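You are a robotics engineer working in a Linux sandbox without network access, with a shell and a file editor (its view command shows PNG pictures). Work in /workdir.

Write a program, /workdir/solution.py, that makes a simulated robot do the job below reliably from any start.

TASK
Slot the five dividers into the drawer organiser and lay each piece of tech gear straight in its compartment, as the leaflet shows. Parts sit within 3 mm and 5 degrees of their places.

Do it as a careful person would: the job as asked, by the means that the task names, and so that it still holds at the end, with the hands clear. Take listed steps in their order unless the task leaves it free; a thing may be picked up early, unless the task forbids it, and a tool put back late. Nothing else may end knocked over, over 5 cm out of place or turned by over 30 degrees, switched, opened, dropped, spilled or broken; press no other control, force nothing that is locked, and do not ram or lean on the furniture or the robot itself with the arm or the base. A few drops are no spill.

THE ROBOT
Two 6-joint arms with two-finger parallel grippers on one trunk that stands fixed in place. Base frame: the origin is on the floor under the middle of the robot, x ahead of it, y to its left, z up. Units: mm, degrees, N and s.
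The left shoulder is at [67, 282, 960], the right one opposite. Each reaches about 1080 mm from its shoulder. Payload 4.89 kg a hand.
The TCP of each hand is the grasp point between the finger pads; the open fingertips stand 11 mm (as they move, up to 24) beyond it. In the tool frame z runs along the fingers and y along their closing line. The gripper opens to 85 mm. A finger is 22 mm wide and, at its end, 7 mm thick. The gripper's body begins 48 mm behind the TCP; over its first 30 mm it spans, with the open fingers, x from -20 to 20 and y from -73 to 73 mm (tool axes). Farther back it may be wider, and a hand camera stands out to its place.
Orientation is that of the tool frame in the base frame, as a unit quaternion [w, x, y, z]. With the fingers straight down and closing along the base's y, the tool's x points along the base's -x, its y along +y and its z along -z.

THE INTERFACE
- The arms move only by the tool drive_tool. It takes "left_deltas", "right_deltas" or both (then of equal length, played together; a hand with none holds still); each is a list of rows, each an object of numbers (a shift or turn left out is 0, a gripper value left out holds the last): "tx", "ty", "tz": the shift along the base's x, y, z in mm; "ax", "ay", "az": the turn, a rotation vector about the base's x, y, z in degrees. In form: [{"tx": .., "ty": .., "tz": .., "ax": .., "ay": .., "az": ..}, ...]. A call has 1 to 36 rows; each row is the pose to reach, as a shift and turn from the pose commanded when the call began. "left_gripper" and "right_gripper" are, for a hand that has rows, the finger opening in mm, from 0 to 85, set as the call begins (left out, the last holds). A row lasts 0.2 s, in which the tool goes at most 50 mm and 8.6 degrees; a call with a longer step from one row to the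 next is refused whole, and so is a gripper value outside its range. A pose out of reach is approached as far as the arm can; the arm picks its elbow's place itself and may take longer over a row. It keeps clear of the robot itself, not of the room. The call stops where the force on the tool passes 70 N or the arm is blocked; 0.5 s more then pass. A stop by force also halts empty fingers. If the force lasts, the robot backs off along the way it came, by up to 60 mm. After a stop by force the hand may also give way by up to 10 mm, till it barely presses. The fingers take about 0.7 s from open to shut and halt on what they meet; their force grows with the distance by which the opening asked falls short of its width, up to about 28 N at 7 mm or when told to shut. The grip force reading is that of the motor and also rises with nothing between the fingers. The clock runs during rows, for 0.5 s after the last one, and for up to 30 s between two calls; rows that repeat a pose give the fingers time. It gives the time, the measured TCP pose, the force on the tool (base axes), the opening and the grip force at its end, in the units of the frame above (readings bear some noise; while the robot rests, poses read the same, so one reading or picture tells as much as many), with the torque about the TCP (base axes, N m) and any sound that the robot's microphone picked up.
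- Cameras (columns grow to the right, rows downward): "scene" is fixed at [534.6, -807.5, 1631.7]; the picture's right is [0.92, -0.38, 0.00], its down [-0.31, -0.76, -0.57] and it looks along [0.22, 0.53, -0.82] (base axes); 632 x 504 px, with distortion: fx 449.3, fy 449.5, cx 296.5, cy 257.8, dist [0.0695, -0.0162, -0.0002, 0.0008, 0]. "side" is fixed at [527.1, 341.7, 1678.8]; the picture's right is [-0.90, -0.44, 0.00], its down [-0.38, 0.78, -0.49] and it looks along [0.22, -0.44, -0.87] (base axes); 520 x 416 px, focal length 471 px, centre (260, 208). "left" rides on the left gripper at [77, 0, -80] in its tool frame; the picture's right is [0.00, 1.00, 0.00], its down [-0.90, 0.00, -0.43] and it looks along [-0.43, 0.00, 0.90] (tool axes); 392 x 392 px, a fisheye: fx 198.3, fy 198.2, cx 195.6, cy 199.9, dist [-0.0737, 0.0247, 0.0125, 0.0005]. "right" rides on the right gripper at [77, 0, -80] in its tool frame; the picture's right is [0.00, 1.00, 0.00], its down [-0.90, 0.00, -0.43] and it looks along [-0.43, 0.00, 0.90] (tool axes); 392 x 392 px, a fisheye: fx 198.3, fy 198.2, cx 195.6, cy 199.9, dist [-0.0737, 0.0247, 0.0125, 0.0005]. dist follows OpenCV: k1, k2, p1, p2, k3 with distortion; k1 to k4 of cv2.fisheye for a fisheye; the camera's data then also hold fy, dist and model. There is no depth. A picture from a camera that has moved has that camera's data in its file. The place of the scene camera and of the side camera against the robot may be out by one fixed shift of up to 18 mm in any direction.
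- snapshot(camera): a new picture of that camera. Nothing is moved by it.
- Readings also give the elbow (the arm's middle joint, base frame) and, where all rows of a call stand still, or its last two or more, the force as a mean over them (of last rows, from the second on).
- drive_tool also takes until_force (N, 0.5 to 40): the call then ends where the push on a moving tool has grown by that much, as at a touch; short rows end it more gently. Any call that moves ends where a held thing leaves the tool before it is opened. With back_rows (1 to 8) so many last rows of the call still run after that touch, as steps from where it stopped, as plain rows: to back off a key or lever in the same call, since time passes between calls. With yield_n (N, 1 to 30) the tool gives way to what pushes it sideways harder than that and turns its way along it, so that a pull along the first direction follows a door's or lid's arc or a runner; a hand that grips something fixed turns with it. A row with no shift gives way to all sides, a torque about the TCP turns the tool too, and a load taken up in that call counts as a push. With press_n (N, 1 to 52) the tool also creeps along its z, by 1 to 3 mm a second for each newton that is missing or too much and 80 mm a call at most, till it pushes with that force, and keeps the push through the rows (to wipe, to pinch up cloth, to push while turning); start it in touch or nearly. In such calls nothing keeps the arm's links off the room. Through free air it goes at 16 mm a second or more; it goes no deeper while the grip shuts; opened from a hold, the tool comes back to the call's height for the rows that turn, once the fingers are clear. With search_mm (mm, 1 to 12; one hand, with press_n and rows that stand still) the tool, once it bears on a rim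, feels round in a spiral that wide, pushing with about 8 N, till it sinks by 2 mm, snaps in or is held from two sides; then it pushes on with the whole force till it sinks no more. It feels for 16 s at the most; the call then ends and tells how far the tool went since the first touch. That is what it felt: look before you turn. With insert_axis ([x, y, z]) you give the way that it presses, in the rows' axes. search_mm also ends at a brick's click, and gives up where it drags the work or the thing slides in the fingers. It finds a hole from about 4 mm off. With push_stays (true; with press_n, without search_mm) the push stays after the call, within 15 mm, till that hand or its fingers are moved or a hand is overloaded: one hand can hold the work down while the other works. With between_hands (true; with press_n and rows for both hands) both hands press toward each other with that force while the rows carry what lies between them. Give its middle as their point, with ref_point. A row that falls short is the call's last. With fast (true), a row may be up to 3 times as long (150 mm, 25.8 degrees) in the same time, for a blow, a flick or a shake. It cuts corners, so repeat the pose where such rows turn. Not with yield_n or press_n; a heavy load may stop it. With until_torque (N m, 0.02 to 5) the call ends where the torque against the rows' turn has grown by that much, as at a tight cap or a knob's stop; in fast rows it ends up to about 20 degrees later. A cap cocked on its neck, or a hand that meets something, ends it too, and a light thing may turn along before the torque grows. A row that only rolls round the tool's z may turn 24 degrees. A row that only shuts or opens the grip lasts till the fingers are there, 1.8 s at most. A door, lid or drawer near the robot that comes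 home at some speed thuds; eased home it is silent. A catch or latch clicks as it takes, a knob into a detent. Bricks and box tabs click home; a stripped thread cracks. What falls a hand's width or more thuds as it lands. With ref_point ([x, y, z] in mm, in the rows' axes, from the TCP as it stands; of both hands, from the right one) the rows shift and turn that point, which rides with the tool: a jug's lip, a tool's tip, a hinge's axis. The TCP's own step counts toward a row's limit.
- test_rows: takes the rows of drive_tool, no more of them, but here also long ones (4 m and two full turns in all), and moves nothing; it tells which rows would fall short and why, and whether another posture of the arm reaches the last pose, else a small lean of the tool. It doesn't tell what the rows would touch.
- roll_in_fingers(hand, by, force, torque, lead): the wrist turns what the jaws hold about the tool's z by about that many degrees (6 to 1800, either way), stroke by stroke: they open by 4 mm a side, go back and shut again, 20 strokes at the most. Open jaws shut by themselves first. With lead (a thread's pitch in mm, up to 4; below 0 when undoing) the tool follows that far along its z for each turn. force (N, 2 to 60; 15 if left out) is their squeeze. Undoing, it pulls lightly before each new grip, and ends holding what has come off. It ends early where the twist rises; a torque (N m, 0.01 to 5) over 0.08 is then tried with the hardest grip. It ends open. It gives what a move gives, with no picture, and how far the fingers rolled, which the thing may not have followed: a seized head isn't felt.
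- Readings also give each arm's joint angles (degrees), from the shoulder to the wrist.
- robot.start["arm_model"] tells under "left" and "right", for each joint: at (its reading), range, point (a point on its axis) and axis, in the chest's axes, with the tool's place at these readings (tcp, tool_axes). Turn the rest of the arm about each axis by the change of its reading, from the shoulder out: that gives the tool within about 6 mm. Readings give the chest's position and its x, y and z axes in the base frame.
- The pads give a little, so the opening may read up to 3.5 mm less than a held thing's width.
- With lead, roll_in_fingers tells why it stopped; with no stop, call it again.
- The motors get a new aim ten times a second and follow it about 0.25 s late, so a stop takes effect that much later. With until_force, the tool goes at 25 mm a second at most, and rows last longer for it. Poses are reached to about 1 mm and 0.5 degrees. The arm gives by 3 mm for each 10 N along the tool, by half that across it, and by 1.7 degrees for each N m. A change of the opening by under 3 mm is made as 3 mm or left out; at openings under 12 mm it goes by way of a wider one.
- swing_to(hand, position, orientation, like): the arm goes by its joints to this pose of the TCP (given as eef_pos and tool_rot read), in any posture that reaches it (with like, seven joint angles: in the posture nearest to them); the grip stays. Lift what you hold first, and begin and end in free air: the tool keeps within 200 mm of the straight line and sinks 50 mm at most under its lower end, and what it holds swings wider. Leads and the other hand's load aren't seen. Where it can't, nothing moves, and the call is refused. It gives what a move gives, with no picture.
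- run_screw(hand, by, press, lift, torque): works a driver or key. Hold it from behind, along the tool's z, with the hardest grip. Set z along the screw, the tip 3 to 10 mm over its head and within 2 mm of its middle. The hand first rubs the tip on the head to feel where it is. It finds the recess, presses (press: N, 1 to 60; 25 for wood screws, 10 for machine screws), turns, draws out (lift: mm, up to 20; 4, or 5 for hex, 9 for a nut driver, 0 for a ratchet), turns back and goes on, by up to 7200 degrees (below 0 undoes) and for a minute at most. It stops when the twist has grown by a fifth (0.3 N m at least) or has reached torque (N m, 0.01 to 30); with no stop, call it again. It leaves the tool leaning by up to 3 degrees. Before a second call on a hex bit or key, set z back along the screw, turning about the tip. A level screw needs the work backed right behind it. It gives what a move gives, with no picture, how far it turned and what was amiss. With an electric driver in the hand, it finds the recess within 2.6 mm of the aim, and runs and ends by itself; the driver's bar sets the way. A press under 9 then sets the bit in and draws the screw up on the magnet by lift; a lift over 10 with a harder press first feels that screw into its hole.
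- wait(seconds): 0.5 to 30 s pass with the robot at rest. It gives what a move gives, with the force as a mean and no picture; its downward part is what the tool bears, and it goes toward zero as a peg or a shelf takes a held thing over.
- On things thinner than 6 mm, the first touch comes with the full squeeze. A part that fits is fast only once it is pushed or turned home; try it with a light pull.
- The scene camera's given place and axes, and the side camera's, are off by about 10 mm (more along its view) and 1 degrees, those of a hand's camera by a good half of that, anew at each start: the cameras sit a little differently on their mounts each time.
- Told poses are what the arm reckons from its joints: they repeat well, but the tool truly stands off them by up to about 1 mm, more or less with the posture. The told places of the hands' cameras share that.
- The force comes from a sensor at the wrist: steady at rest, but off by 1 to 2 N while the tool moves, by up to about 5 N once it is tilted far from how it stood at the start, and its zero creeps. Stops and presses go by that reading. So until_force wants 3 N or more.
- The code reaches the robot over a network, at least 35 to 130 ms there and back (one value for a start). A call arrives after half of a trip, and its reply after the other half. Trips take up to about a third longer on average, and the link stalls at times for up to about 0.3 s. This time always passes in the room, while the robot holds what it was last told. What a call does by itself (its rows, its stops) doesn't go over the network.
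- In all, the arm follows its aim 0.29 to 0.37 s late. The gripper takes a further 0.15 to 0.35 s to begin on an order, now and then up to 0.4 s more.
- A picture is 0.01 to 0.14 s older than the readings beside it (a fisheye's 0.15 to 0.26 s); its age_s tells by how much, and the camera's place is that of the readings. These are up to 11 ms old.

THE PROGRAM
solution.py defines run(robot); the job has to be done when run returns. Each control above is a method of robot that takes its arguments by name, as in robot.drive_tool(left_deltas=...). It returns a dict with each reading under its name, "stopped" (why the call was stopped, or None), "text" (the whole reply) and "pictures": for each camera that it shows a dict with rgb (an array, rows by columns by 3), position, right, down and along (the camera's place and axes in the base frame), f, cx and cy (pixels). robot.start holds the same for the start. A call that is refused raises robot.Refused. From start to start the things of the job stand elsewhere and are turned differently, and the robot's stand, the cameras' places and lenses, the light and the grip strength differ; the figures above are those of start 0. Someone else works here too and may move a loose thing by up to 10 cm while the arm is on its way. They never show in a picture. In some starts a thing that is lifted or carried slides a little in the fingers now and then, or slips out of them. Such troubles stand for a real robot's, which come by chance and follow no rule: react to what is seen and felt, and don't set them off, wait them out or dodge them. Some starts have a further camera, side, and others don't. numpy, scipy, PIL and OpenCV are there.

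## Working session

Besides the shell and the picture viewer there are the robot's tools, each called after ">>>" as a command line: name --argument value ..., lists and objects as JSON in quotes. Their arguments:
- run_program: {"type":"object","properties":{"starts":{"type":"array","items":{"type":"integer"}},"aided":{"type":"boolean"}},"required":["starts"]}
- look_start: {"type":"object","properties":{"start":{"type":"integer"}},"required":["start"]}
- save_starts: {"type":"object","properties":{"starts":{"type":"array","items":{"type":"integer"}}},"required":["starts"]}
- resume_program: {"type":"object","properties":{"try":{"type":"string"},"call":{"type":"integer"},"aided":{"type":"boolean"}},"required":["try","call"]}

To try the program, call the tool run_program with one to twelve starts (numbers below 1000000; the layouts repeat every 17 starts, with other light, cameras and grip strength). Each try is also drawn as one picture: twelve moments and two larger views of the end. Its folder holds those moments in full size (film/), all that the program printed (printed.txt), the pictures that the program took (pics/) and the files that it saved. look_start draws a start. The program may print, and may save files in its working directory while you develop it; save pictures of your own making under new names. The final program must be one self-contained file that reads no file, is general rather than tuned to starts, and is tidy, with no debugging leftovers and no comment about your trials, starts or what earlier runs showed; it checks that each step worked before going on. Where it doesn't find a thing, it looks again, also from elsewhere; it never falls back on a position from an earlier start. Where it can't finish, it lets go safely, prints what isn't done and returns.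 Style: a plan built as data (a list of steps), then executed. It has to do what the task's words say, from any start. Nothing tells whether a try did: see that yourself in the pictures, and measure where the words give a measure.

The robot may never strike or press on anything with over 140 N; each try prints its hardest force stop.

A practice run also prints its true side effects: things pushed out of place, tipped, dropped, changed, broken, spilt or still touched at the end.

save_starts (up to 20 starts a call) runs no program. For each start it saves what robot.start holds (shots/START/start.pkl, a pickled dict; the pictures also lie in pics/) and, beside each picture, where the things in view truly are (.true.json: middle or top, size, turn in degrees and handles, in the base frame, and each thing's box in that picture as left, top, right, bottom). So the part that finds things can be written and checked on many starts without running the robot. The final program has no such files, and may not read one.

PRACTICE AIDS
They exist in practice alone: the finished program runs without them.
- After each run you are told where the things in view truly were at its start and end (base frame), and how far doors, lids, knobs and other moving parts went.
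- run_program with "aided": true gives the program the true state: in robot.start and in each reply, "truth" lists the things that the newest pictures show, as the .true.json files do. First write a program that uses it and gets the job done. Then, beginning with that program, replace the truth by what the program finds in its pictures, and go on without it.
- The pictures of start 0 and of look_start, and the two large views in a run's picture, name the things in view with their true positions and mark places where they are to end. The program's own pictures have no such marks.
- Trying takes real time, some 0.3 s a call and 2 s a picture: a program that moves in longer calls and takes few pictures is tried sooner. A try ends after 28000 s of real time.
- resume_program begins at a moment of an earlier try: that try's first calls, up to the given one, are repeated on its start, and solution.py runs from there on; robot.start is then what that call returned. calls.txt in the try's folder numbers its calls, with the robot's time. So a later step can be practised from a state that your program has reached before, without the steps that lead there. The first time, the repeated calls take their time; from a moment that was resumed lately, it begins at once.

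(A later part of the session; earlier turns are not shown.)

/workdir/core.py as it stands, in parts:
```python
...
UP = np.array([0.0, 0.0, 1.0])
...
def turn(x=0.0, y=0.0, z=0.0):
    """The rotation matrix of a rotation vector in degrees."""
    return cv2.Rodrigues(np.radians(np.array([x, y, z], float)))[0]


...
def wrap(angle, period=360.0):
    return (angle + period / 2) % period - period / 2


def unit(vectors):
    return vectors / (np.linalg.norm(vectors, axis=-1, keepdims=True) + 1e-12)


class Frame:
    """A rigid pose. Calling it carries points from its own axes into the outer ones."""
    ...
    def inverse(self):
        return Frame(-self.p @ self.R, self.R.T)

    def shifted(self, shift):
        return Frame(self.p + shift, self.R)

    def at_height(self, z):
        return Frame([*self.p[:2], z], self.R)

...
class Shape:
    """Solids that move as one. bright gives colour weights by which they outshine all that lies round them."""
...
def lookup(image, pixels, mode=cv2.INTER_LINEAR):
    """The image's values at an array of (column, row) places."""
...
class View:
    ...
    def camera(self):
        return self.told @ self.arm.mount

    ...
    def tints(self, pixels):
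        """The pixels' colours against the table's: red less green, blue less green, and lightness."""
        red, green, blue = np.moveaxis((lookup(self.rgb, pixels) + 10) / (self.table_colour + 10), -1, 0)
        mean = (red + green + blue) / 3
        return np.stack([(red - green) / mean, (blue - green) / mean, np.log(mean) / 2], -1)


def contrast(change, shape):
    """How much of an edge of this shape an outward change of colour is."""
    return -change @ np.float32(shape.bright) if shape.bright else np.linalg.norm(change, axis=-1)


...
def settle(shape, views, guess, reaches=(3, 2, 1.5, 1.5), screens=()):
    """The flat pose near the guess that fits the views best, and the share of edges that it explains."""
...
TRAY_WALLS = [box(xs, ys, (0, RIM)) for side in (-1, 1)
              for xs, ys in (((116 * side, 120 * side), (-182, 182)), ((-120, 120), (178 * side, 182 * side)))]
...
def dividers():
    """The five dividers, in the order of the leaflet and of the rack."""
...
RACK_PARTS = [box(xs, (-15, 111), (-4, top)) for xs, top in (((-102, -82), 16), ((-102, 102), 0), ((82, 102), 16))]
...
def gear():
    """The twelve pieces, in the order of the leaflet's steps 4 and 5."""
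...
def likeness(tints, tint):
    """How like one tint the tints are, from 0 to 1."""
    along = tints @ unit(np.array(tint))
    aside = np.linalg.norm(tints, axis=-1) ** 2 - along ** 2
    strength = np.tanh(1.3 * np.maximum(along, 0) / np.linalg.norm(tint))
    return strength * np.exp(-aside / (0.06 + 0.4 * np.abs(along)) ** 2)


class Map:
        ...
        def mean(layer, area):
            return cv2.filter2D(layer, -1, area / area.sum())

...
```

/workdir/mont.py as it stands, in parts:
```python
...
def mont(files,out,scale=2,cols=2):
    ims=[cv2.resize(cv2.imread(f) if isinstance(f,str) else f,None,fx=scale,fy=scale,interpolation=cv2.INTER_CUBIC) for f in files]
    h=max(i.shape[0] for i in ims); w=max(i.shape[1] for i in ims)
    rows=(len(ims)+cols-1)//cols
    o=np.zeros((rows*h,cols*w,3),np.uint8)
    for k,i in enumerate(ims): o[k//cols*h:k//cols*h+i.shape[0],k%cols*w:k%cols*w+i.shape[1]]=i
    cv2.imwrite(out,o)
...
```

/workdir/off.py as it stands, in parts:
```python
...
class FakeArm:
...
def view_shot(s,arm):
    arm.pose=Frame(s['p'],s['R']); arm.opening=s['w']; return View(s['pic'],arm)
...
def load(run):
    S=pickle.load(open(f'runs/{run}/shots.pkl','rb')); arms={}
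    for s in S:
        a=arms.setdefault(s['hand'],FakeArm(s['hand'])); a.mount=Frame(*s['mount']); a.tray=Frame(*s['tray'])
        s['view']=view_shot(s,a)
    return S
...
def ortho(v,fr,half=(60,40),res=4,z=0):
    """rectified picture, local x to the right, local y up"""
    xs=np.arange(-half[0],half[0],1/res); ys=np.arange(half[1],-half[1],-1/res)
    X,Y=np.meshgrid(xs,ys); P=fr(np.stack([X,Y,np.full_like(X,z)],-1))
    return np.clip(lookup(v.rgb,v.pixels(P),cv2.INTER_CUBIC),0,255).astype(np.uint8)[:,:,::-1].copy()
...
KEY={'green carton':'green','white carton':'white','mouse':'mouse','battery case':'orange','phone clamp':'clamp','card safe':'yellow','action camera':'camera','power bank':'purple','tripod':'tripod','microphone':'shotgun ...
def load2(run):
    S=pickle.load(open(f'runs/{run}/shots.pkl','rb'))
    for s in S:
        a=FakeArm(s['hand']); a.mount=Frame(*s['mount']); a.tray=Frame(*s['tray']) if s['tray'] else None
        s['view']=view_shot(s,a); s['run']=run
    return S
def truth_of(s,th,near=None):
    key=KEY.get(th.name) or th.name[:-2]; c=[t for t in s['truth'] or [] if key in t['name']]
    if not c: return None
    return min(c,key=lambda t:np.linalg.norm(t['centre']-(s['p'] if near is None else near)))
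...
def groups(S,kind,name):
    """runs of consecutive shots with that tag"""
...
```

```bash
cd /workdir && cat off.py t9.py t11.py t5.py mont.py; cat runs/015_start4/log.txt | cut -c1-220 | head -150
```

```text
"""offline helpers"""
from core import *
import pickle,json,glob,time
from mont import mont
class FakeArm:
    def __init__(s,name='right'): s.name=name; s.mount=Frame(); s.pose=Frame(); s.opening=85
def view_file(f,arm=None,opening=85):
    arm=arm or FakeArm()
    d=json.load(open(f[:-4]+'.json')); d['rgb']=cv2.imread(f)[:,:,::-1].copy()
    v=View(d,arm); v.tool=v.told@CAMERA_IN_TOOL.inverse(); v.opening=opening
    return v
def view_shot(s,arm):
    arm.pose=Frame(s['p'],s['R']); arm.opening=s['w']; return View(s['pic'],arm)
def draw(v,things,scale=3,crop=None,screens=()):
    im=cv2.resize(np.clip(v.rgb,0,255).astype(np.uint8)[:,:,::-1],None,fx=scale,fy=scale,interpolation=cv2.INTER_CUBIC)
    for k,(sh,fr) in enumerate(things):
        _,px,_,_=v.edges(sh,v.camera.inverse()@fr,screens)
        for p in px: cv2.circle(im,tuple(((p+.5)*scale*16-8).astype(int).tolist()),12,[(0,0,255),(0,255,0),(255,0,0),(0,255,255),(255,0,255)][k%5],-1,cv2.LINE_AA,4)
    if crop is not None:
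        c=(v.pixels(np.array(crop[0],float))*scale).astype(int); r=int(crop[1]*scale)
        im=cv2.copyMakeBorder(im,1500,1500,1500,1500,cv2.BORDER_CONSTANT)[c[1]+1500-r:c[1]+1500+r,c[0]+1500-r:c[0]+1500+r]
    return im
def load(run):
    S=pickle.load(open(f'runs/{run}/shots.pkl','rb')); arms={}
    for s in S:
        a=arms.setdefault(s['hand'],FakeArm(s['hand'])); a.mount=Frame(*s['mount']); a.tray=Frame(*s['tray'])
        s['view']=view_shot(s,a)
    return S
def bgr(v): return np.clip(v.rgb,0,255).astype(np.uint8)[:,:,::-1]
def ortho(v,fr,half=(60,40),res=4,z=0):
    """rectified picture, local x to the right, local y up"""
    xs=np.arange(-half[0],half[0],1/res); ys=np.arange(half[1],-half[1],-1/res)
    X,Y=np.meshgrid(xs,ys); P=fr(np.stack([X,Y,np.full_like(X,z)],-1))
    return np.clip(lookup(v.rgb,v.pixels(P),cv2.INTER_CUBIC),0,255).astype(np.uint8)[:,:,::-1].copy()
RUNS=['008_start1','008_start3','009_start0','009_start7','009_start8','009_start11','009_start14']
def tpose(s,key):
    t=[t for t in s['truth'] if key in t['name']][0]
    return flat(*t['centre'][:2],t['yaw'],s['tray'][0][2]),t['size']
def grid(im,half,res):
    for x in range(-int(half[0])//10*10,int(half[0]),10):
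        for y in range(-int(half[1])//10*10,int(half[1]),10):
            cv2.circle(im,(int((x+half[0])*res),int((half[1]-y)*res)),2 if x==0 and y==0 else 1,(0,255,255),-1)
    return im
KEY={'green carton':'green','white carton':'white','mouse':'mouse','battery case':'orange','phone clamp':'clamp','card safe':'yellow','action camera':'camera','power bank':'purple','tripod':'tripod','microphone':'shotgun'}
def load2(run):
    S=pickle.load(open(f'runs/{run}/shots.pkl','rb'))
    for s in S:
        a=FakeArm(s['hand']); a.mount=Frame(*s['mount']); a.tray=Frame(*s['tray']) if s['tray'] else None
        s['view']=view_shot(s,a); s['run']=run
    return S
def truth_of(s,th,near=None):
    key=KEY.get(th.name) or th.name[:-2]; c=[t for t in s['truth'] or [] if key in t['name']]
    if not c: return None
    return min(c,key=lambda t:np.linalg.norm(t['centre']-(s['p'] if near is None else near)))
def true_frame(t,th,z=None):
    return flat(*t['centre'][:2],t['yaw'],t['foot_top_z'][0] if z is None else z)@flat(3*(th.name=='tripod'),0)
def groups(S,kind,name):
    """runs of consecutive shots with that tag"""
    out=[]; last=-9
    for k,s in enumerate(S):
        if s['tag']==f'{kind} {name}':
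            if k!=last+1: out.append([])
            out[-1].append(s); s['k']=k; last=k
    return out
from off import *
import sys
def truth_world(k):
    T={}
    for f in glob.glob(f'shots/{k}/pics/*.true.json'):
        for t in json.load(open(f))['things']: T[t['name'],tuple(t['centre'])]=t
    return list(T.values())
for k in map(int,sys.argv[1:]):
    class R: start=pickle.load(open(f'shots/{k}/start.pkl','rb'))
    arms=[Arm(R,'right'),Arm(R,'left')]; W=truth_world(k); G=gear(); Dv=dividers()
    t=[t for t in W if 'organiser' in t['name']][0]; tray=flat(*t['centre'][:2],t['yaw']+90,740)
    for d,t in zip(Dv,sorted([t for t in W if 'divider' in t['name']],key=lambda t:t['centre'][0])): d.pose=flat(*t['centre'][:2],t['yaw'],744)
    rack=Dv[0].pose
    for g in G:
        c=[t for t in W if g.name in KEY and KEY[g.name] in t['name']]
        if c: g.pose=flat(*c[0]['centre'][:2],c[0]['yaw'],740)@flat(3*(g.name=='tripod'),0)
    out=[]; t0=time.time()
    for th in Dv+G:
        if th.pose is None: th.pose=tray@th.place; continue
        obs=[(s,tray) for s in TRAY_WALLS]+[(s,rack) for s in RACK_PARTS]+[(o.bulk,o.pose) for o in Dv+G if o is not th and o.pose is not None]
        c=[b for b in (best_grasp(a,th,tray@th.place,obs,[]) for a in (arms if th.tint else arms[:1])) if b]
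        def show(g):
            z=g.take.R[:,2]; y=g.take.R[:,1]; roll=np.degrees(np.arcsin(y[2])); pitch=np.degrees(np.arcsin(g.hold.R[2,0]))
            return f"{g.arm.name[0]}{g.cost:.1f}"+(f" p{pitch:.0f}" if abs(pitch)>1 else '')+(f" r{roll:.0f}" if abs(roll)>1 else '')+(f" s{g.take.p[0]:.0f}" if not th.tint and abs(g.take.p[0])>8 else '')
        if c:
            g=min(c,key=lambda b:b[0].cost)[0]
            if g.cost>1.5: out.append(th.name[:7]+th.name[-1]*(not th.tint)+':'+show(g))
        else:
            b=best_grasp(arms[1 if th.pose.p[1]>tray.p[1] else 0],th,tray@flat(-40,270),[o for o in obs if np.linalg.norm(o[1].p-tray([-40,270,0]))>130],[])
            out.append(th.name[:7]+':RELAY '+(show(b[0]) if b else 'NONE'))
        th.pose=tray@th.place
    print(k,round(time.time()-t0),'|'.join(out),flush=True)
from off import *
RS={r:load2(r) for r in ('015_start2','015_start4','015_start6')}
for th in gear():
    out=[]
    for r,S in RS.items():
        for g in groups(S,'top',th.name)[:1]:
            top,hov=g[0],S[g[0]['k']+1]; t=truth_of(hov,th)
            if not t or np.linalg.norm(t['centre'][:2]-hov['pose'][0][:2])>4: continue
            f=true_frame(t,th,top['tray'][0][2]); row=[]
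            for V,sz in (([hov['view']],.01),([top['view']],.01),([top['view'],hov['view']],1.5)):
                cams=[v.camera.inverse() for v in V]
                x,sh,n=align(th.shape,V,lambda x:[c@f@flat(*x) for c in cams],(10,10,10,sz),(4,3,2,1.5,1.5))
                row.append(f'{x[0]:5.1f}{x[1]:5.1f}{x[2]:5.1f} {sh:.2f}')
            print(f'{th.name[:12]:12s}',r[-2:],top['hand'][0],' | '.join(row),f'z{x[3]:.1f}','cam',(f.inverse()(hov['view'].camera.p))[:2].round())
from off import *
import sys
KEY={'green carton':'green','white carton':'white','mouse':'mouse','battery case':'orange','phone clamp':'clamp','card safe':'yellow','action camera':'camera','power bank':'purple','tripod':'tripod','microphone':'shotgun'}
G=gear()
for r in sys.argv[1:] or RUNS:
    S=load(r); found=[]; t=time.time()
    for hand,side in (('right',-1),('left',1)):
        V=[s['view'] for s in S if s['hand']==hand and s['tag']=='survey']
        found+=candidates(G,V,V[0].arm.tray([110,side*370,0]),(270,210))
    P=assign(found); out=[]
    for g in G:
        ms=sorted([round(m,2) for m,th,p in found if th is g and (g not in P or p is P[g] or np.linalg.norm(p.p-P[g].p)>15)],reverse=True)
        if g not in P: out.append(f'{g.name}:MISSING{ms}'); continue
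        if g.name in KEY:
            f,_=tpose(S[0],KEY[g.name]); d=f.inverse()@P[g]; e=np.linalg.norm(d.p[:2]-([3,0] if g.name=='tripod' else 0)); y=wrap(d.yaw,g.period)
            out.append(f"{g.name[:6]}{list(map(float,ms[:2]))}"+(f' ERR{e:.0f},{y:.0f}' if e>3 or abs(y)>3 else ''))
        else: out.append(f"{g.name[:6]}{list(map(float,ms[:2]))}@{P[g].p[0]:.0f},{P[g].p[1]:.0f},{P[g].yaw:.0f}")
    print(r,round(time.time()-t),' '.join(out),flush=True)
import sys,cv2,numpy as np
def mont(files,out,scale=2,cols=2):
    ims=[cv2.resize(cv2.imread(f) if isinstance(f,str) else f,None,fx=scale,fy=scale,interpolation=cv2.INTER_CUBIC) for f in files]
    h=max(i.shape[0] for i in ims); w=max(i.shape[1] for i in ims)
    rows=(len(ims)+cols-1)//cols
    o=np.zeros((rows*h,cols*w,3),np.uint8)
    for k,i in enumerate(ims): o[k//cols*h:k//cols*h+i.shape[0],k%cols*w:k%cols*w+i.shape[1]]=i
    cv2.imwrite(out,o)
if __name__=='__main__': mont(sys.argv[4:],sys.argv[1],float(sys.argv[2]),int(sys.argv[3]))
[21] right [-0.84  2.79  1.49] [-0.09 -0.09  0.45] [ 727.28 -126.77  739.3 ] 2.25 0.9979598025121023
[28] rack [ 889.8 -111.4  743.3] -90.06 0.9930877895123346
[28] leaflet [1002.1 -117.   739.3] -0.01 0.8332721342321873
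[34] survey ['battery case', 'microphone', 'mouse', 'earbud case', 'tripod', 'action camera', 'white carton', 'charger']
[53] left [-1.08  0.44 -6.21] [-0.52 -0.6  -0.3 ] [ 727.86 -124.73  739.5 ] 2.21 0.9897625838449227
[59] survey ['battery case', 'card safe', 'charger', 'microphone', 'power bank', 'mouse', 'white carton', 'green carton', 'earbud case', 'tripod', 'phone clamp', 'action camera']
[59] long divider 1 right cost 0.4 open 14.0 [90.  0. -0.  0.] [ 0.   0.  32.3]
[64]   sight [ 0.1 -0.1  0. ] -0.1 0.99
[68]   closed 4.0 26.5 [ 0.5 -0.1  0.7] [-0.03  0.04  0.03]
[69]   held [ 1.1  0.5 -0.6 -0.2  1.2  0.1] 0.98 444 truth [-1.2  0.2  1.1] 0 [354.0, 4.0, 28.0]
[72]   held [-0.5  0.2  0.6 -0.1 -8.1  0.1] 0.32 438 truth [-0.7 -0.1  1. ] -0 [354.0, 4.0, 28.0]
[74]   twist 0.02
[75]   down True [ 0.5  0.3 -0.3] 4.0
[83]   check [0.1 0.8 0. ] -0.1 0.64 truth [-1.   0.7  0.7] -0 [354.0, 4.0, 28.0]
[83] long divider 2 right cost 0.4 open 14.0 [90.  0. -0.  0.] [ 0.   0.  32.3]
[87]   sight [-1.1 -0.   0. ] -0.1 0.96
[91]   closed 4.0 26.7 [-0.5 -0.1  0.5] [-0.01 -0.06  0.05]
[92]   held [ 1.1  0.3 -0.7 -0.1  1.3  0. ] 0.98 443 truth [-1.1  0.2  0.7] 0 [354.0, 4.0, 28.0]
[95]   held [-1.1  0.5 -0.3 -0.2 -1.9  0.1] 0.46 443 truth [-1.1 -0.5  0.6] -0 [354.0, 4.0, 28.0]
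[97]   twist -0.0
[98]   down True [0.2 0.7 0. ] 4.0
[106]   check [-0.2  0.2  0. ] -0.2 0.84 truth [-1.5 -0.2  0.7] -0 [354.0, 4.0, 28.0]
[106] short divider 1 right cost 0.7 open 14.0 [90. 10. -0.  0.] [ 2.3 -0.  33.8]
[110]   sight [-0.2  0.1  0. ] -0.2 0.92
[114]   closed 4.0 26.3 [ 0.2 -0.5  0.7] [0.06 0.02 0.03]
[115]   held [-0.5  0.4 -0.  -0.2  1.1  0.2] 0.98 455 truth [-1.   0.3  0.8] 0 [230.0, 4.0, 28.0]
[118]   held [ 0.9 -0.2  2.1  0.1  0.4  0.2] 0.96 445 truth [ 0.2 -0.2  0.3] -0 [230.0, 4.0, 28.0]
[120]   twist -0.01
[121]   down True [0.4 0.6 0.1] 4.0
[128]   check [-0.1 -0.1  0. ] 0.0 0.97 truth [-0.3 -1.4  0.7] -0 [230.0, 4.0, 28.0]
[128] short divider 2 right cost 2.7 open 14.0 [90. 20. -0.  0.] [58.5 -0.  34.6]
[132]   sight [-0.2  0.1  0. ] -0.4 0.55
[136]   closed 4.0 26.0 [0.1 0.  0.6] [-0.01 -0.01  0.07]
[137]   held [1.2 0.2 0.  0.1 2.9 0.2] 0.84 150 truth [-1.1  0.2  1. ] -0 [230.0, 4.0, 28.0]
[140]   held [-1.2 -0.2  1.5  0.2 -0.2  0.5] 0.84 147 truth [ 0.1 -0.4  1.4] -0 [230.0, 4.0, 28.0]
[142]   twist 0.01
[143]   down True [ 0.3  0.6 -0.4] 4.0
[150]   check [-0.3 -0.2  0. ] -0.1 1.0 truth [-0.8 -0.7  0.7] -0 [230.0, 4.0, 28.0]
[150] short divider 3 right cost 5.0 open 19.5 [91. 20. -6.  0.] [58.5 -1.3 35.1]
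[154]   sight [-0.1  0.4  0. ] -0.4 0.71
[158]   closed 4.0 26.9 [ 0.2 -0.2  0.3] [0.14 0.02 0.13]
[159]   held [ 0.8 -0.1 -0.2  0.   1.2  0.1] 0.77 154 truth [-0.7  0.1  0.4] -0 [230.0, 4.0, 28.0]
[162]   held [-1.3 -0.4  1.9  0.4 -0.7  0.6] 0.85 147 truth [0.2 0.1 0.3] -0 [230.0, 4.0, 28.0]
[164]   twist 0.01
[165]   down True [0.3 0.2 0.1] 4.0
[172]   check [-0.1  0.3  0. ] -0.1 1.0 truth [-0.2 -0.1  0.7] -0 [230.0, 4.0, 28.0]
[172] green carton left cost 0.2 open 64.0 [ 3.  0. -0.  0.] [ 0.  0. 31.]
[177]   sight [ 0.1 -0.1  0. ] -0.1 1.0
[181]   closed 49.6 10.1 [-0.2  0.3  0.9] [-0.03 -0.09  0.  ]
[182]   held [-1.1  1.2  1.4 -0.3  0.2  0.4] 0.97 363 truth [-0.9 -0.1  0.6] -0 [88.0, 50.0, 34.0]
[185]   held [ 1.3  1.8 -0.2 -0.1  0.1  0.6] 0.66 367 truth [-0.2  0.4  0.5] -0 [88.0, 50.0, 34.0]
[187]   down True [-0.4 -0.5 -0.4] 49.6
[194]   check [-0.5  0.2  0. ] -0.3 0.82 truth [ 0.1 -0.1  0.5] -0 [88.0, 50.0, 34.0]
[194] white carton left cost 0.5 open 44.0 [ 6.  0. -0.  0.] [ 0.   0.  28.4]
[198]   sight [0.  0.5 0. ] 0.0 1.0
[202]   closed 29.4 11.9 [-0.5  0.3  0.7] [-0.05 -0.06  0.02]
[203]   held [ 0.2  0.6  0.6 -0.2 -0.   0.1] 1.0 272 truth [-1.   0.1  0.4] -0 [96.0, 30.0, 24.0]
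[205]   CHAOS drop at 11 of 14
[206]   SETBACK it slipped out of the fingers
[206]   lost at [725.1  21.3 824.2] 52.1 52.0
[219]   landed {'name': 'white watch strap carton', 'centre': [724.0, 32.0, 777.0], 'size': [96.0, 30.0, 24.0], 'yaw': 99.0, 'tilt': 27, 'foot_top_z': [744.0, 810.0]}
[219] mouse right cost 0.9 open 69.0 [-13.   0.  -0.   0.] [-12.    0.   25.9]
[224]   sight [-0.1 -0.3  0. ] 0.8 0.69
[228]   closed 53.6 29.7 [0.9 0.6 0.1] [-0.09  0.14  0.04]
[229]   held [-2.6 -0.8  3.8  0.5  7.  -0.2] 0.74 334 truth [0.  0.6 0.2] 1 [95.0, 56.0, 31.0]
[231]   CHAOS drop at 15 of 15
[232]   SETBACK it slipped out of the fingers
[232]   lost at [647.5   5.4 821.1] 77.5 77.0
[245]   landed {'name': 'pink travel mouse', 'centre': [648.0, -2.0, 759.0], 'size': [95.0, 56.0, 31.0], 'yaw': -90.0, 'tilt': 0, 'foot_top_z': [744.0, 775.0]}
[245] battery case right cost 1.6 open 47.0 [-20.   0.  -0.   0.] [ 0.   0.  27.1]
[249]   sight [-0.4  0.   0. ] 0.3 0.98
[253]   closed 32.9 26.4 [ 0.7  0.8 -0.1] [-0.11  0.11  0.03]
[254]   held [-0.4  0.1 -0.9 -0.3  1.4 -0.3] 1.0 176 truth [-0.3 -0.5  1.4] 0 [58.0, 33.0, 20.0]
[256]   CHAOS drop at 12 of 13
[257]   SETBACK it slipped out of the fingers
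[257]   lost at [800.7 -91.2 822.5] 55.2 55.0
[270]   landed {'name': 'orange battery case', 'centre': [800.0, -87.0, 754.0], 'size': [58.0, 33.0, 20.0], 'yaw': -177.0, 'tilt': 0, 'foot_top_z': [744.0, 764.0]}
[270] charger right cost 0.3 open 44.0 [33.  0. -0.  0.] [ 0.   0.  35.4]
[274]   sight [-1.3  1.   0. ] -0.3 1.0
[278]   closed 30.1 25.6 [ 0.1  0.5 -0.5] [-0.09  0.05  0.04]
[279]   held [ 0.2 -0.2  0.   0.1  1.  -0.3] 0.92 108 truth None
[281]   CHAOS drop at 2 of 7
[282]   SETBACK it slipped out of the fingers
[282]   lost at [727.9  20.6 830.7] 52.1 52.0
[295]   landed None
[295] phone clamp right cost 0.9 open 46.0 [-45.   0.  -0.   0.] [ 0.   0.  26.2]
[299]   sight [-1.1  1.1  0. ] -0.1 0.64
[303]   closed 31.9 27.0 [0.  0.8 0.3] [-0.12  0.04  0.03]
[304]   held [-2.1 -0.2  1.8 -0.4 -0.5 -0.6] 0.64 475 truth [ 0.3 -0.1  0.8] 0 [60.0, 32.0, 33.0]
[306]   CHAOS drop at 8 of 8
[307]   SETBACK it slipped out of the fingers
[307]   lost at [651.  -96.9 821.1] 53.9 54.0
[320]   landed {'name': 'blue phone clamp', 'centre': [651.0, -97.0, 760.0], 'size': [60.0, 32.0, 33.0], 'yaw': -178.0, 'tilt': 0, 'foot_top_z': [744.0, 777.0]}
[320] card safe right cost 6.8 open 49.75 [110.   5. -14.   0.] [ 0.   3.2 31.8]
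[324]   sight [-1.4  0.6  0. ] 1.0 0.87
[328]   closed 34.4 29.7 [ 0.3  1.  -1.1] [-0.11  0.    0.  ]
[329]   held [ 1.   0.6  4.6 -0.8 -2.7  0.2] 0.76 174 truth [ 0.2  0.5 -3.9] 0 [62.0, 32.0, 21.0]
[332]   held [-1.7  0.2  5.1 -0.1  1.1  0.5] 0.68 171 truth [ 0.2  1.1 -4.3] -1 [62.0, 32.0, 21.0]
[334]   down True [0.  0.8 8.9] 34.4
[341]   check [ 0.1 -0.4  0. ] 0.4 1.0 truth [ 0.5 -0.2  0.2] -0 [62.0, 32.0, 21.0]
[341] earbud case right cost 1.2 open 46.0 [-76.   0.  -0.   0.] [ 0.   0.  28.2]
[346]   sight [-0.7  0.3  0. ] -1.5 0.89
[350]   closed 31.9 27.2 [ 0.1  0.7 -0.6] [-0.1   0.04  0.02]
[351]   held [-2.4  0.2 -1.2 -0.2  5.2 -0.1] 1.0 129 truth None
[354]   held [-1.4  0.3 -2.  -0.6  4.6  0.2] 0.91 138 truth None
[356]   down True [-0.3  1.  -0.4] 31.9
[363]   check [ 0.2 -0.2  0. ] 0.1 0.86 truth None
[363]   GAVE UP action camera no way to take it was found
[363] power bank left cost 2.8 open 64.0 [  3.   2. -30.   0.] [-5.   0.  28.7]
[368]   sight [0.6 0.1 0. ] -0.4 0.56
[372]   closed 49.9 28.0 [-1.7  0.8  3. ] [-0.18  0.07 -0.04]
[373]   held [-0.5  1.3  1.5 -0.3 -0.7  0.2] 0.94 288 truth [-0.9  0.1  0.1] 0 [92.0, 50.0, 24.0]
[375]   CHAOS drop at 7 of 15
[376]   SETBACK it slipped out of the fingers
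[376]   lost at [817.6 -57.4 824.7] 72.5 72.0
[389]   landed {'name': 'purple power bank', 'centre': [822.0, -23.0, 790.0], 'size': [92.0, 50.0, 24.0], 'yaw': -45.0, 'tilt': 0, 'foot_top_z': [778.0, 802.0]}
[389] tripod right cost 0.2 open 40.0 [-16.   0.  -0.   0.] [ 6.   0.  26.2]
[394]   sight [-2.  -0.4  0. ] 0.5 0.77
[398]   closed 26.0 29.0 [ 0.8  0.6 -0.8] [-0.09  0.14  0.04]
[399]   held [-0.5  0.1  0.8 -0.2 -0.3 -0.1] 0.79 261 truth [2.1 0.  0.5] -0 [92.0, 26.0, 26.0]
[401]   CHAOS drop at 16 of 16
[402]   SETBACK it slipped out of the fingers
[402]   lost at [ 732.7 -254.1  821.6] 48.4 48.0
[415]   landed {'name': 'folded red tripod', 'centre': [732.0, -247.0, 757.0], 'size': [92.0, 26.0, 26.0], 'yaw': -87.0, 'tilt': 0, 'foot_top_z': [744.0, 770.0]}
[415] microphone right cost 0.2 open 49.0 [-0.  0. -0.  0.] [ 4.  0. 30.]
[419]   sight [-0.6 -0.   0. ] 0.1 0.98
[423]   closed 34.7 25.1 [0.6 1.3 0.4] [-0.17  0.12  0.03]
[424]   held [ 0.4 -0.2  0.   0.1  0.5  0. ] 0.96 237 truth [-0.4  0.2  1.2] -0 [94.0, 35.0, 35.0]
[426]   CHAOS drop at 4 of 14
[427]   SETBACK it slipped out of the fingers
[427]   lost at [ 659.5 -339.3  825.5] 56.7 57.0
[440]   landed {'name': 'mini shotgun microphone', 'centre': [663.0, -354.0, 758.0], 'size': [94.0, 35.0, 35.0], 'yaw': -150.0, 'tilt': 3, 'foot_top_z': [740.0, 777.0]}
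[441] end, cpu 39 pictures 144
```

View /workdir/start0/pics/000_scene.png

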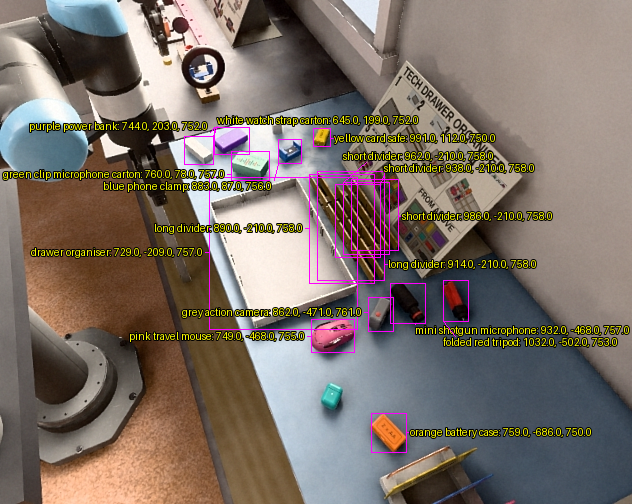

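```bash
cd /workdir
cat > t12.py <<'E'
from off import *
G={t.name:t for t in gear()+dividers()}
D=[]
for r in ('015_start2','015_start4','015_start6','014_start3'):
    S=load2(r)
    for name,th in G.items():
        for g in groups(S,'lost',name):
            t=truth_of(g[-1],th) if (name in KEY or not th.tint) else None
            at=g[-1].get('at')
            print(len(D),r,name,len(g),t and (t['centre'],t['size'],t['yaw'],t.get('tilt'),t['foot_top_z']), at and at[0].round())
            D.append([{k:v for k,v in s.items() if k!='view'} for s in g])
pickle.dump(D,open('drops.pkl','wb'))
E
python t12.py
```

```text
0 015_start2 green carton 6 ([805.0, -81.0, 761.0], [88.0, 50.0, 34.0], -88.0, 0, [744.0, 778.0]) [805. -81. 826.]
1 015_start2 mouse 6 ([655.0, -77.0, 759.0], [95.0, 56.0, 31.0], -92.0, 0, [744.0, 775.0]) [655. -70. 822.]
2 015_start2 battery case 6 ([840.0, -678.0, 750.0], [58.0, 33.0, 20.0], 94.0, 0, [740.0, 760.0]) [ 892. -682.  818.]
3 015_start2 battery case 6 ([810.0, -221.0, 754.0], [58.0, 33.0, 20.0], 176.0, 0, [744.0, 764.0]) [ 809. -208.  824.]
4 015_start2 charger 6 None [ 745. -135.  832.]
5 015_start2 phone clamp 6 ([656.0, -172.0, 760.0], [60.0, 32.0, 33.0], -178.0, 0, [744.0, 777.0]) [ 652. -173.  824.]
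6 015_start2 card safe 6 ([809.0, -231.0, 774.0], [62.0, 32.0, 21.0], -167.0, 0, [764.0, 785.0]) [ 804. -234.  826.]
7 015_start2 earbud case 6 None [ 733. -235.  824.]
8 015_start2 action camera 6 ([630.0, -589.0, 761.0], [60.0, 32.0, 42.0], 149.0, 0, [740.0, 782.0]) [ 645. -589.  790.]
9 015_start2 action camera 6 ([621.0, -600.0, 761.0], [60.0, 32.0, 42.0], 161.0, 0, [740.0, 782.0]) [ 644. -598.  789.]
10 015_start2 action camera 6 ([656.0, -235.0, 765.0], [60.0, 32.0, 42.0], 0.0, 0, [744.0, 786.0]) [ 646. -233.  838.]
11 015_start2 tripod 6 ([735.0, -323.0, 757.0], [92.0, 26.0, 26.0], -90.0, 0, [744.0, 770.0]) [ 735. -331.  822.]
12 015_start4 white carton 6 ([724.0, 32.0, 777.0], [96.0, 30.0, 24.0], 99.0, 27, [744.0, 810.0]) [725.  21. 824.]
13 015_start4 mouse 6 ([648.0, -2.0, 759.0], [95.0, 56.0, 31.0], -90.0, 0, [744.0, 775.0]) [648.   5. 821.]
14 015_start4 battery case 6 ([800.0, -87.0, 754.0], [58.0, 33.0, 20.0], -177.0, 0, [744.0, 764.0]) [801. -91. 822.]
15 015_start4 charger 6 None [728.  21. 831.]
16 015_start4 phone clamp 6 ([651.0, -97.0, 760.0], [60.0, 32.0, 33.0], -178.0, 0, [744.0, 777.0]) [651. -97. 821.]
17 015_start4 power bank 6 ([822.0, -23.0, 790.0], [92.0, 50.0, 24.0], -45.0, 0, [778.0, 802.0]) [818. -57. 825.]
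18 015_start4 tripod 6 ([732.0, -247.0, 757.0], [92.0, 26.0, 26.0], -87.0, 0, [744.0, 770.0]) [ 733. -254.  822.]
19 015_start4 microphone 6 ([663.0, -354.0, 758.0], [94.0, 35.0, 35.0], -150.0, 3, [740.0, 777.0]) [ 660. -339.  826.]
20 015_start6 green carton 6 ([742.0, -47.0, 791.0], [88.0, 50.0, 34.0], -63.0, 2, [772.0, 810.0]) [758. -61. 826.]
21 015_start6 white carton 6 ([795.0, 115.0, 752.0], [96.0, 30.0, 24.0], 133.0, 180, [740.0, 764.0]) [756.  44. 824.]
22 015_start6 mouse 6 ([669.0, -295.0, 779.0], [95.0, 56.0, 31.0], -69.0, 38, [737.0, 821.0]) [ 653. -222.  821.]
23 015_start6 battery case 6 ([792.0, -221.0, 754.0], [58.0, 33.0, 20.0], 166.0, 180, [744.0, 764.0]) [ 795. -187.  823.]
24 015_start6 charger 6 None [852. 104. 786.]
25 015_start6 phone clamp 6 ([762.0, 48.0, 756.0], [60.0, 32.0, 33.0], 51.0, 0, [740.0, 773.0]) [764.  50. 816.]
26 015_start6 phone clamp 6 ([762.0, 48.0, 756.0], [60.0, 32.0, 33.0], 51.0, 0, [740.0, 773.0]) [762.  49. 816.]
27 015_start6 phone clamp 6 ([762.0, 48.0, 756.0], [60.0, 32.0, 33.0], 51.0, 0, [740.0, 773.0]) [762.  49. 815.]
28 015_start6 phone clamp 6 ([762.0, 48.0, 756.0], [60.0, 32.0, 33.0], 51.0, 0, [740.0, 773.0]) [762.  49. 816.]
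29 015_start6 card safe 6 ([849.0, -162.0, 784.0], [62.0, 32.0, 21.0], 161.0, 0, [774.0, 795.0]) [ 828. -191.  825.]
30 015_start6 earbud case 6 None [ 712. -317.  824.]
31 015_start6 action camera 6 ([652.0, -247.0, 784.0], [60.0, 32.0, 42.0], -7.0, 14, [757.0, 812.0]) [ 632. -247.  839.]
32 015_start6 power bank 6 ([780.0, 66.0, 752.0], [92.0, 50.0, 24.0], -47.0, 0, [740.0, 764.0]) [794.  78. 818.]
33 015_start6 tripod 6 ([804.0, -411.0, 753.0], [92.0, 26.0, 26.0], -78.0, 90, [740.0, 766.0]) [ 744. -376.  822.]
34 015_start6 microphone 6 ([752.0, -433.0, 758.0], [94.0, 35.0, 35.0], -99.0, 4, [739.0, 777.0]) [ 705. -396.  826.]
35 014_start3 short divider 3 6 ([927.0, -242.0, 751.0], [230.0, 4.0, 28.0], -114.0, 89, [744.0, 757.0]) [ 863. -247.  829.]
```

```bash
cd /workdir && cat > hunt_dev.py <<'E'
from off import *
def known_edges(view, known):
    """For 16 outward ways, the pixels where edges of known (shape, frame) lie."""
    masks=np.zeros((8,*view.rgb.shape[:2]),np.uint8)
    for shape,frame in known:
        _,pixels,normals,lengths=view.edges(shape,view.camera.inverse()@frame)
        ways=np.arctan2(normals[:,1],normals[:,0])*8/np.pi
        halves=normals[:,::-1]*[1,-1]*lengths[:,None]/2
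        lines=(np.stack([pixels-halves,pixels+halves],1)*4).round().astype(np.int32)
        for k,mask in enumerate(masks):
            cv2.polylines(mask,list(lines[np.abs(wrap(ways-k,8))<1.3]),False,1,3,shift=2)
    return np.r_[masks,masks]
def edge_maps(self,shape,slack,masks):
    slack = round(slack)
    smooth = cv2.GaussianBlur(self.rgb, (0, 0), 0.8)
    du, dv = (cv2.Sobel(smooth, cv2.CV_32F, *way, scale=1 / 8) for way in ((1, 0), (0, 1)))
    disc = cv2.getStructuringElement(cv2.MORPH_ELLIPSE, (2 * slack + 1,) * 2)
    inside = self.inside(np.stack(np.indices(du.shape[:2])[::-1], -1))
    maps = []
    for angle,mask in zip(np.radians(np.arange(16) * 22.5),masks):
        c, s = np.float32([np.cos(angle), np.sin(angle)])
        sharpness = contrast(du * c + dv * s, shape) - np.linalg.norm(du * s - dv * c, axis=-1)
        clear = np.tanh(np.maximum(sharpness, 0) / (25 if shape.bright else 14)) * inside*(1-0.75*mask)
        maps.append(cv2.GaussianBlur(cv2.dilate(clear, disc), (0, 0), 0.5 + 0.3 * slack))
    return np.array(maps,np.float32)
def attitudes(n=3,step=15):
    ups=unit(np.array([w for w in itertools.product(range(-n,n+1),repeat=3) if n in np.abs(w)],float))
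    out=[]
    for up in ups:
        R=Rotation.align_vectors([UP],[up])[0].as_matrix()
        out+=[(turn(z=y)@R,np.abs(up).max()>0.999) for y in range(0,360,step)]
    return out
def rummage(thing,views,centre,reach,keep=30):
    STEP=3.0; half=np.linalg.norm(thing.size)/2+6; size=np.array(thing.size)
    xs=np.arange(-reach-half,reach+half,STEP); zs=np.arange(-6,2*half+50,STEP)
    grid=centre+np.stack(np.meshgrid(xs,xs,zs,indexing='ij'),-1); strides=np.array([len(xs)*len(zs),len(zs),1]); origin=grid[0,0,0]; grid=grid.reshape(-1,3).astype(np.float32)
    edges=[]; colour=0; seen=0
    for view in views:
        pixels=view.pixels(grid); 
        rays=view.inside(pixels)
        maps=edge_maps(view,thing.shape,3.5*view.focal[0]/np.linalg.norm(view.camera.p-centre),view.masks)
        edges.append(np.array([np.where(rays,lookup(m,pixels)*255,60) for m in maps[:8]],np.uint8))
        allpx=np.stack(np.indices(maps.shape[1:])[::-1],-1)
        colour=colour+lookup(likeness(view.tints(allpx),thing.tint).astype(np.float32),pixels)*rays; seen=seen+rays
    colour=(colour/np.maximum(seen,1)*255).astype(np.uint8)
    steps=np.arange(-reach,reach+1,6); places=centre+np.array(list(itertools.product(steps,steps,range(0,43,6))))
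    index=lambda p:(p/STEP).round().astype(np.int32)@strides
    inner=np.array(list(itertools.product((-.4,-.2,0,.2,.4),(-.3,.3),(-.25,.25))))*size
    first=index(places-origin); found=[]
    for R,rest in attitudes():
        up=R[2]
        if not thing.marked and (up[2]<-1e-6 or up[1]<-1e-6): continue
        pose=Frame(R=R); pose=pose.shifted(-pose(size*[0,0,.5])); low=pose(thing.bulk.corners)[:,2].min(); pose=pose.shifted(-low*UP)
        fill=colour[index(pose(inner+size*[0,0,.5]))[:,None]+first].mean(0)/255
        good=np.flatnonzero(fill>0.6*fill.max())
        total=0;count=0
        for view,volume in zip(views,edges):
            points,_,normals,lengths=view.edges(thing.shape,view.camera.inverse()@pose.shifted(centre))
            if len(points)<5: continue
            pick=np.searchsorted(lengths.cumsum(),np.linspace(0,lengths.sum()*.999,24))
            way=(np.arctan2(normals[pick,1],normals[pick,0])*8/np.pi).round().astype(int)%8
            total=total+volume.ravel()[(way*volume.shape[1]+index(pose(points[pick])))[:,None]+first[good]].sum(0,dtype=np.int32); count+=24
        if not count: continue
        score=total/count/255+0.5*fill[good]+0.03*rest
        k=score.argmax(); found.append((score[k],pose.shifted(places[good[k]])))
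    found.sort(key=lambda f:-f[0]); out=[]
    for s,p in found:
        c=p(thing.bulk.corners)
        if all(np.linalg.norm(c[:,None]-o(thing.bulk.corners),axis=-1).min(1).mean()>9 for _,o in out):
            out.append((s,p))
            if len(out)>=keep: break
    return out
G={t.name:t for t in gear()+dividers()}
for t in G.values(): t.marked=False
def case(g):
    for s in g:
        a=FakeArm(s['hand']); a.mount=Frame(*s['mount']); a.tray=Frame(*s['tray']); s['view']=view_shot(s,a)
    s=g[-1]; th=G[s['tag'][5:]]; tray=Frame(*s['tray'])
    t=[t for t in s['truth'] if 'organiser' in t['name']]
    world=[(G[n],Frame(p,R)) for n,p,R in s['world']]
    known=[(Shape(TRAY_WALLS),tray),(Shape(RACK_PARTS),Frame(*s['rack']))]+[(o.shape if o.tint else Shape([o.bulk]),f) for o,f in world]
    V=[s['view'] for s in g[1:]]
    for v in V: v.masks=known_edges(v,known)
    return th,V,Frame(*s['at']).at_height(tray.p[2]).p,(truth_of(s,th) if th.name in KEY else None),known
if __name__=='__main__':
    import sys
    D=pickle.load(open('drops.pkl','rb'))
    for k in map(int,sys.argv[1:]):
        th,V,c,t,known=case(D[k]); t0=time.time()
        F=rummage(th,V,c,90)
        print(k,th.name,round(time.time()-t0),t and (t['centre'],t['yaw'],t['tilt']),[(round(float(s),2),int(np.linalg.norm(p([0,0,th.size[2]/2])-(t['centre'] if t else c))),int(np.degrees(np.arccos(p.R[2,2])))) for s,p in F[:6]],flush=True)
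E
(python hunt_dev.py 0 1 2 4 6 7 12 15 17 19 > o1.txt 2>&1 &  python hunt_dev.py 20 21 22 23 24 29 30 31 33 34 > o2.txt 2>&1; wait); cat o1.txt o2.txt
```

```text
0 green carton 8 ([805.0, -81.0, 761.0], -88.0, 0) [(1.23, 1, 0), (1.08, 6, 18), (1.08, 10, 18), (1.06, 8, 18), (1.04, 6, 0), (1.04, 13, 33)]
1 mouse 11 ([655.0, -77.0, 759.0], -92.0, 0) [(1.12, 3, 0), (1.05, 3, 0), (1.03, 4, 18), (0.99, 6, 18), (0.99, 11, 18), (0.97, 6, 18)]
2 battery case 7 ([840.0, -678.0, 750.0], 94.0, 0) [(1.35, 4, 0), (1.29, 7, 33), (1.28, 9, 45), (1.26, 13, 25), (1.24, 13, 25), (1.24, 13, 25)]
4 charger 8 None [(0.95, 90, 45), (0.92, 54, 89), (0.91, 93, 89), (0.87, 91, 71), (0.87, 89, 36), (0.87, 88, 71)]
6 card safe 8 ([809.0, -231.0, 774.0], -167.0, 0) [(1.21, 3, 0), (1.2, 4, 45), (1.17, 4, 36), (1.17, 6, 72), (1.17, 3, 33), (1.16, 5, 57)]
7 earbud case 7 None [(1.23, 19, 0), (1.21, 22, 89), (1.21, 23, 33), (1.2, 23, 25), (1.2, 20, 56), (1.18, 24, 36)]
12 white carton 8 ([724.0, 32.0, 777.0], 99.0, 27) [(0.99, 10, 90), (0.99, 4, 25), (0.99, 4, 25), (0.99, 2, 89), (0.98, 1, 33), (0.98, 5, 18)]
15 charger 8 None [(1.17, 49, 89), (1.16, 51, 0), (1.14, 51, 45), (1.11, 53, 33), (1.09, 49, 71), (1.09, 48, 45)]
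17 power bank 8 ([822.0, -23.0, 790.0], -45.0, 0) [(1.22, 3, 0), (1.14, 3, 33), (1.13, 4, 33), (1.1, 6, 25), (1.1, 6, 25), (1.1, 8, 46)]
19 microphone 9 ([663.0, -354.0, 758.0], -150.0, 3) [(1.24, 4, 89), (1.14, 7, 33), (1.11, 7, 56), (1.02, 13, 18), (1.0, 4, 89), (0.98, 13, 18)]
20 green carton 8 ([742.0, -47.0, 791.0], -63.0, 2) [(1.03, 3, 0), (0.95, 4, 18), (0.92, 4, 18), (0.92, 4, 18), (0.92, 4, 18), (0.92, 3, 89)]
21 white carton 8 ([795.0, 115.0, 752.0], 133.0, 180) [(1.18, 3, 0), (1.11, 7, 33), (0.99, 18, 25), (0.98, 6, 18), (0.97, 17, 25), (0.95, 14, 18)]
22 mouse 12 ([669.0, -295.0, 779.0], -69.0, 38) [(1.13, 5, 33), (1.11, 12, 89), (1.11, 9, 71), (1.11, 5, 56), (1.11, 11, 0), (1.1, 5, 36)]
23 battery case 8 ([792.0, -221.0, 754.0], 166.0, 180) [(1.28, 3, 0), (1.25, 4, 33), (1.24, 4, 33), (1.18, 10, 33), (1.18, 9, 25), (1.18, 7, 18)]
24 charger 8 None [(1.26, 18, 0), (1.17, 21, 18), (1.14, 22, 18), (1.14, 28, 18), (1.12, 21, 18), (1.12, 41, 71)]
29 card safe 7 ([849.0, -162.0, 784.0], 161.0, 0) [(1.2, 16, 71), (1.2, 13, 0), (1.2, 14, 72), (1.19, 4, 0), (1.17, 15, 74), (1.15, 13, 33)]
30 earbud case 7 None [(1.17, 29, 89), (1.16, 29, 89), (1.07, 31, 90), (1.05, 31, 71), (1.04, 32, 90), (1.02, 29, 89)]
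31 action camera 9 ([652.0, -247.0, 784.0], -7.0, 14) [(0.95, 6, 71), (0.95, 8, 33), (0.94, 6, 0), (0.93, 7, 45), (0.93, 7, 18), (0.9, 11, 0)]
33 tripod 17 ([804.0, -411.0, 753.0], -78.0, 90) [(1.21, 0, 89), (1.15, 5, 45), (1.05, 14, 18), (1.04, 14, 18), (1.04, 19, 18), (1.03, 16, 90)]
34 microphone 8 ([752.0, -433.0, 758.0], -99.0, 4) [(1.18, 7, 89), (1.17, 6, 0), (1.17, 4, 0), (1.13, 6, 18), (1.13, 7, 18), (1.11, 9, 45)]
```

```bash
cd /workdir && cat > t13.py <<'E'
from off import *
ims=[]
for r in ('015_start2','015_start4','015_start6'):
    S=load2(r)
    for th in gear():
        g=groups(S,'top',th.name)
        if not g: ims.append(np.zeros((120,220,3),np.uint8)); continue
        top=g[0][0]; hov=S[top['k']+1]; p=Frame(*hov['pose'])
        p,_=settle(th.shape,[top['view']],p)
        ims.append(ortho(top['view'],p,(55,30),2,th.size[2]))
mont(ims,'v/tops.png',1,6)
E
python t13.py
```

```text
(no output)
```

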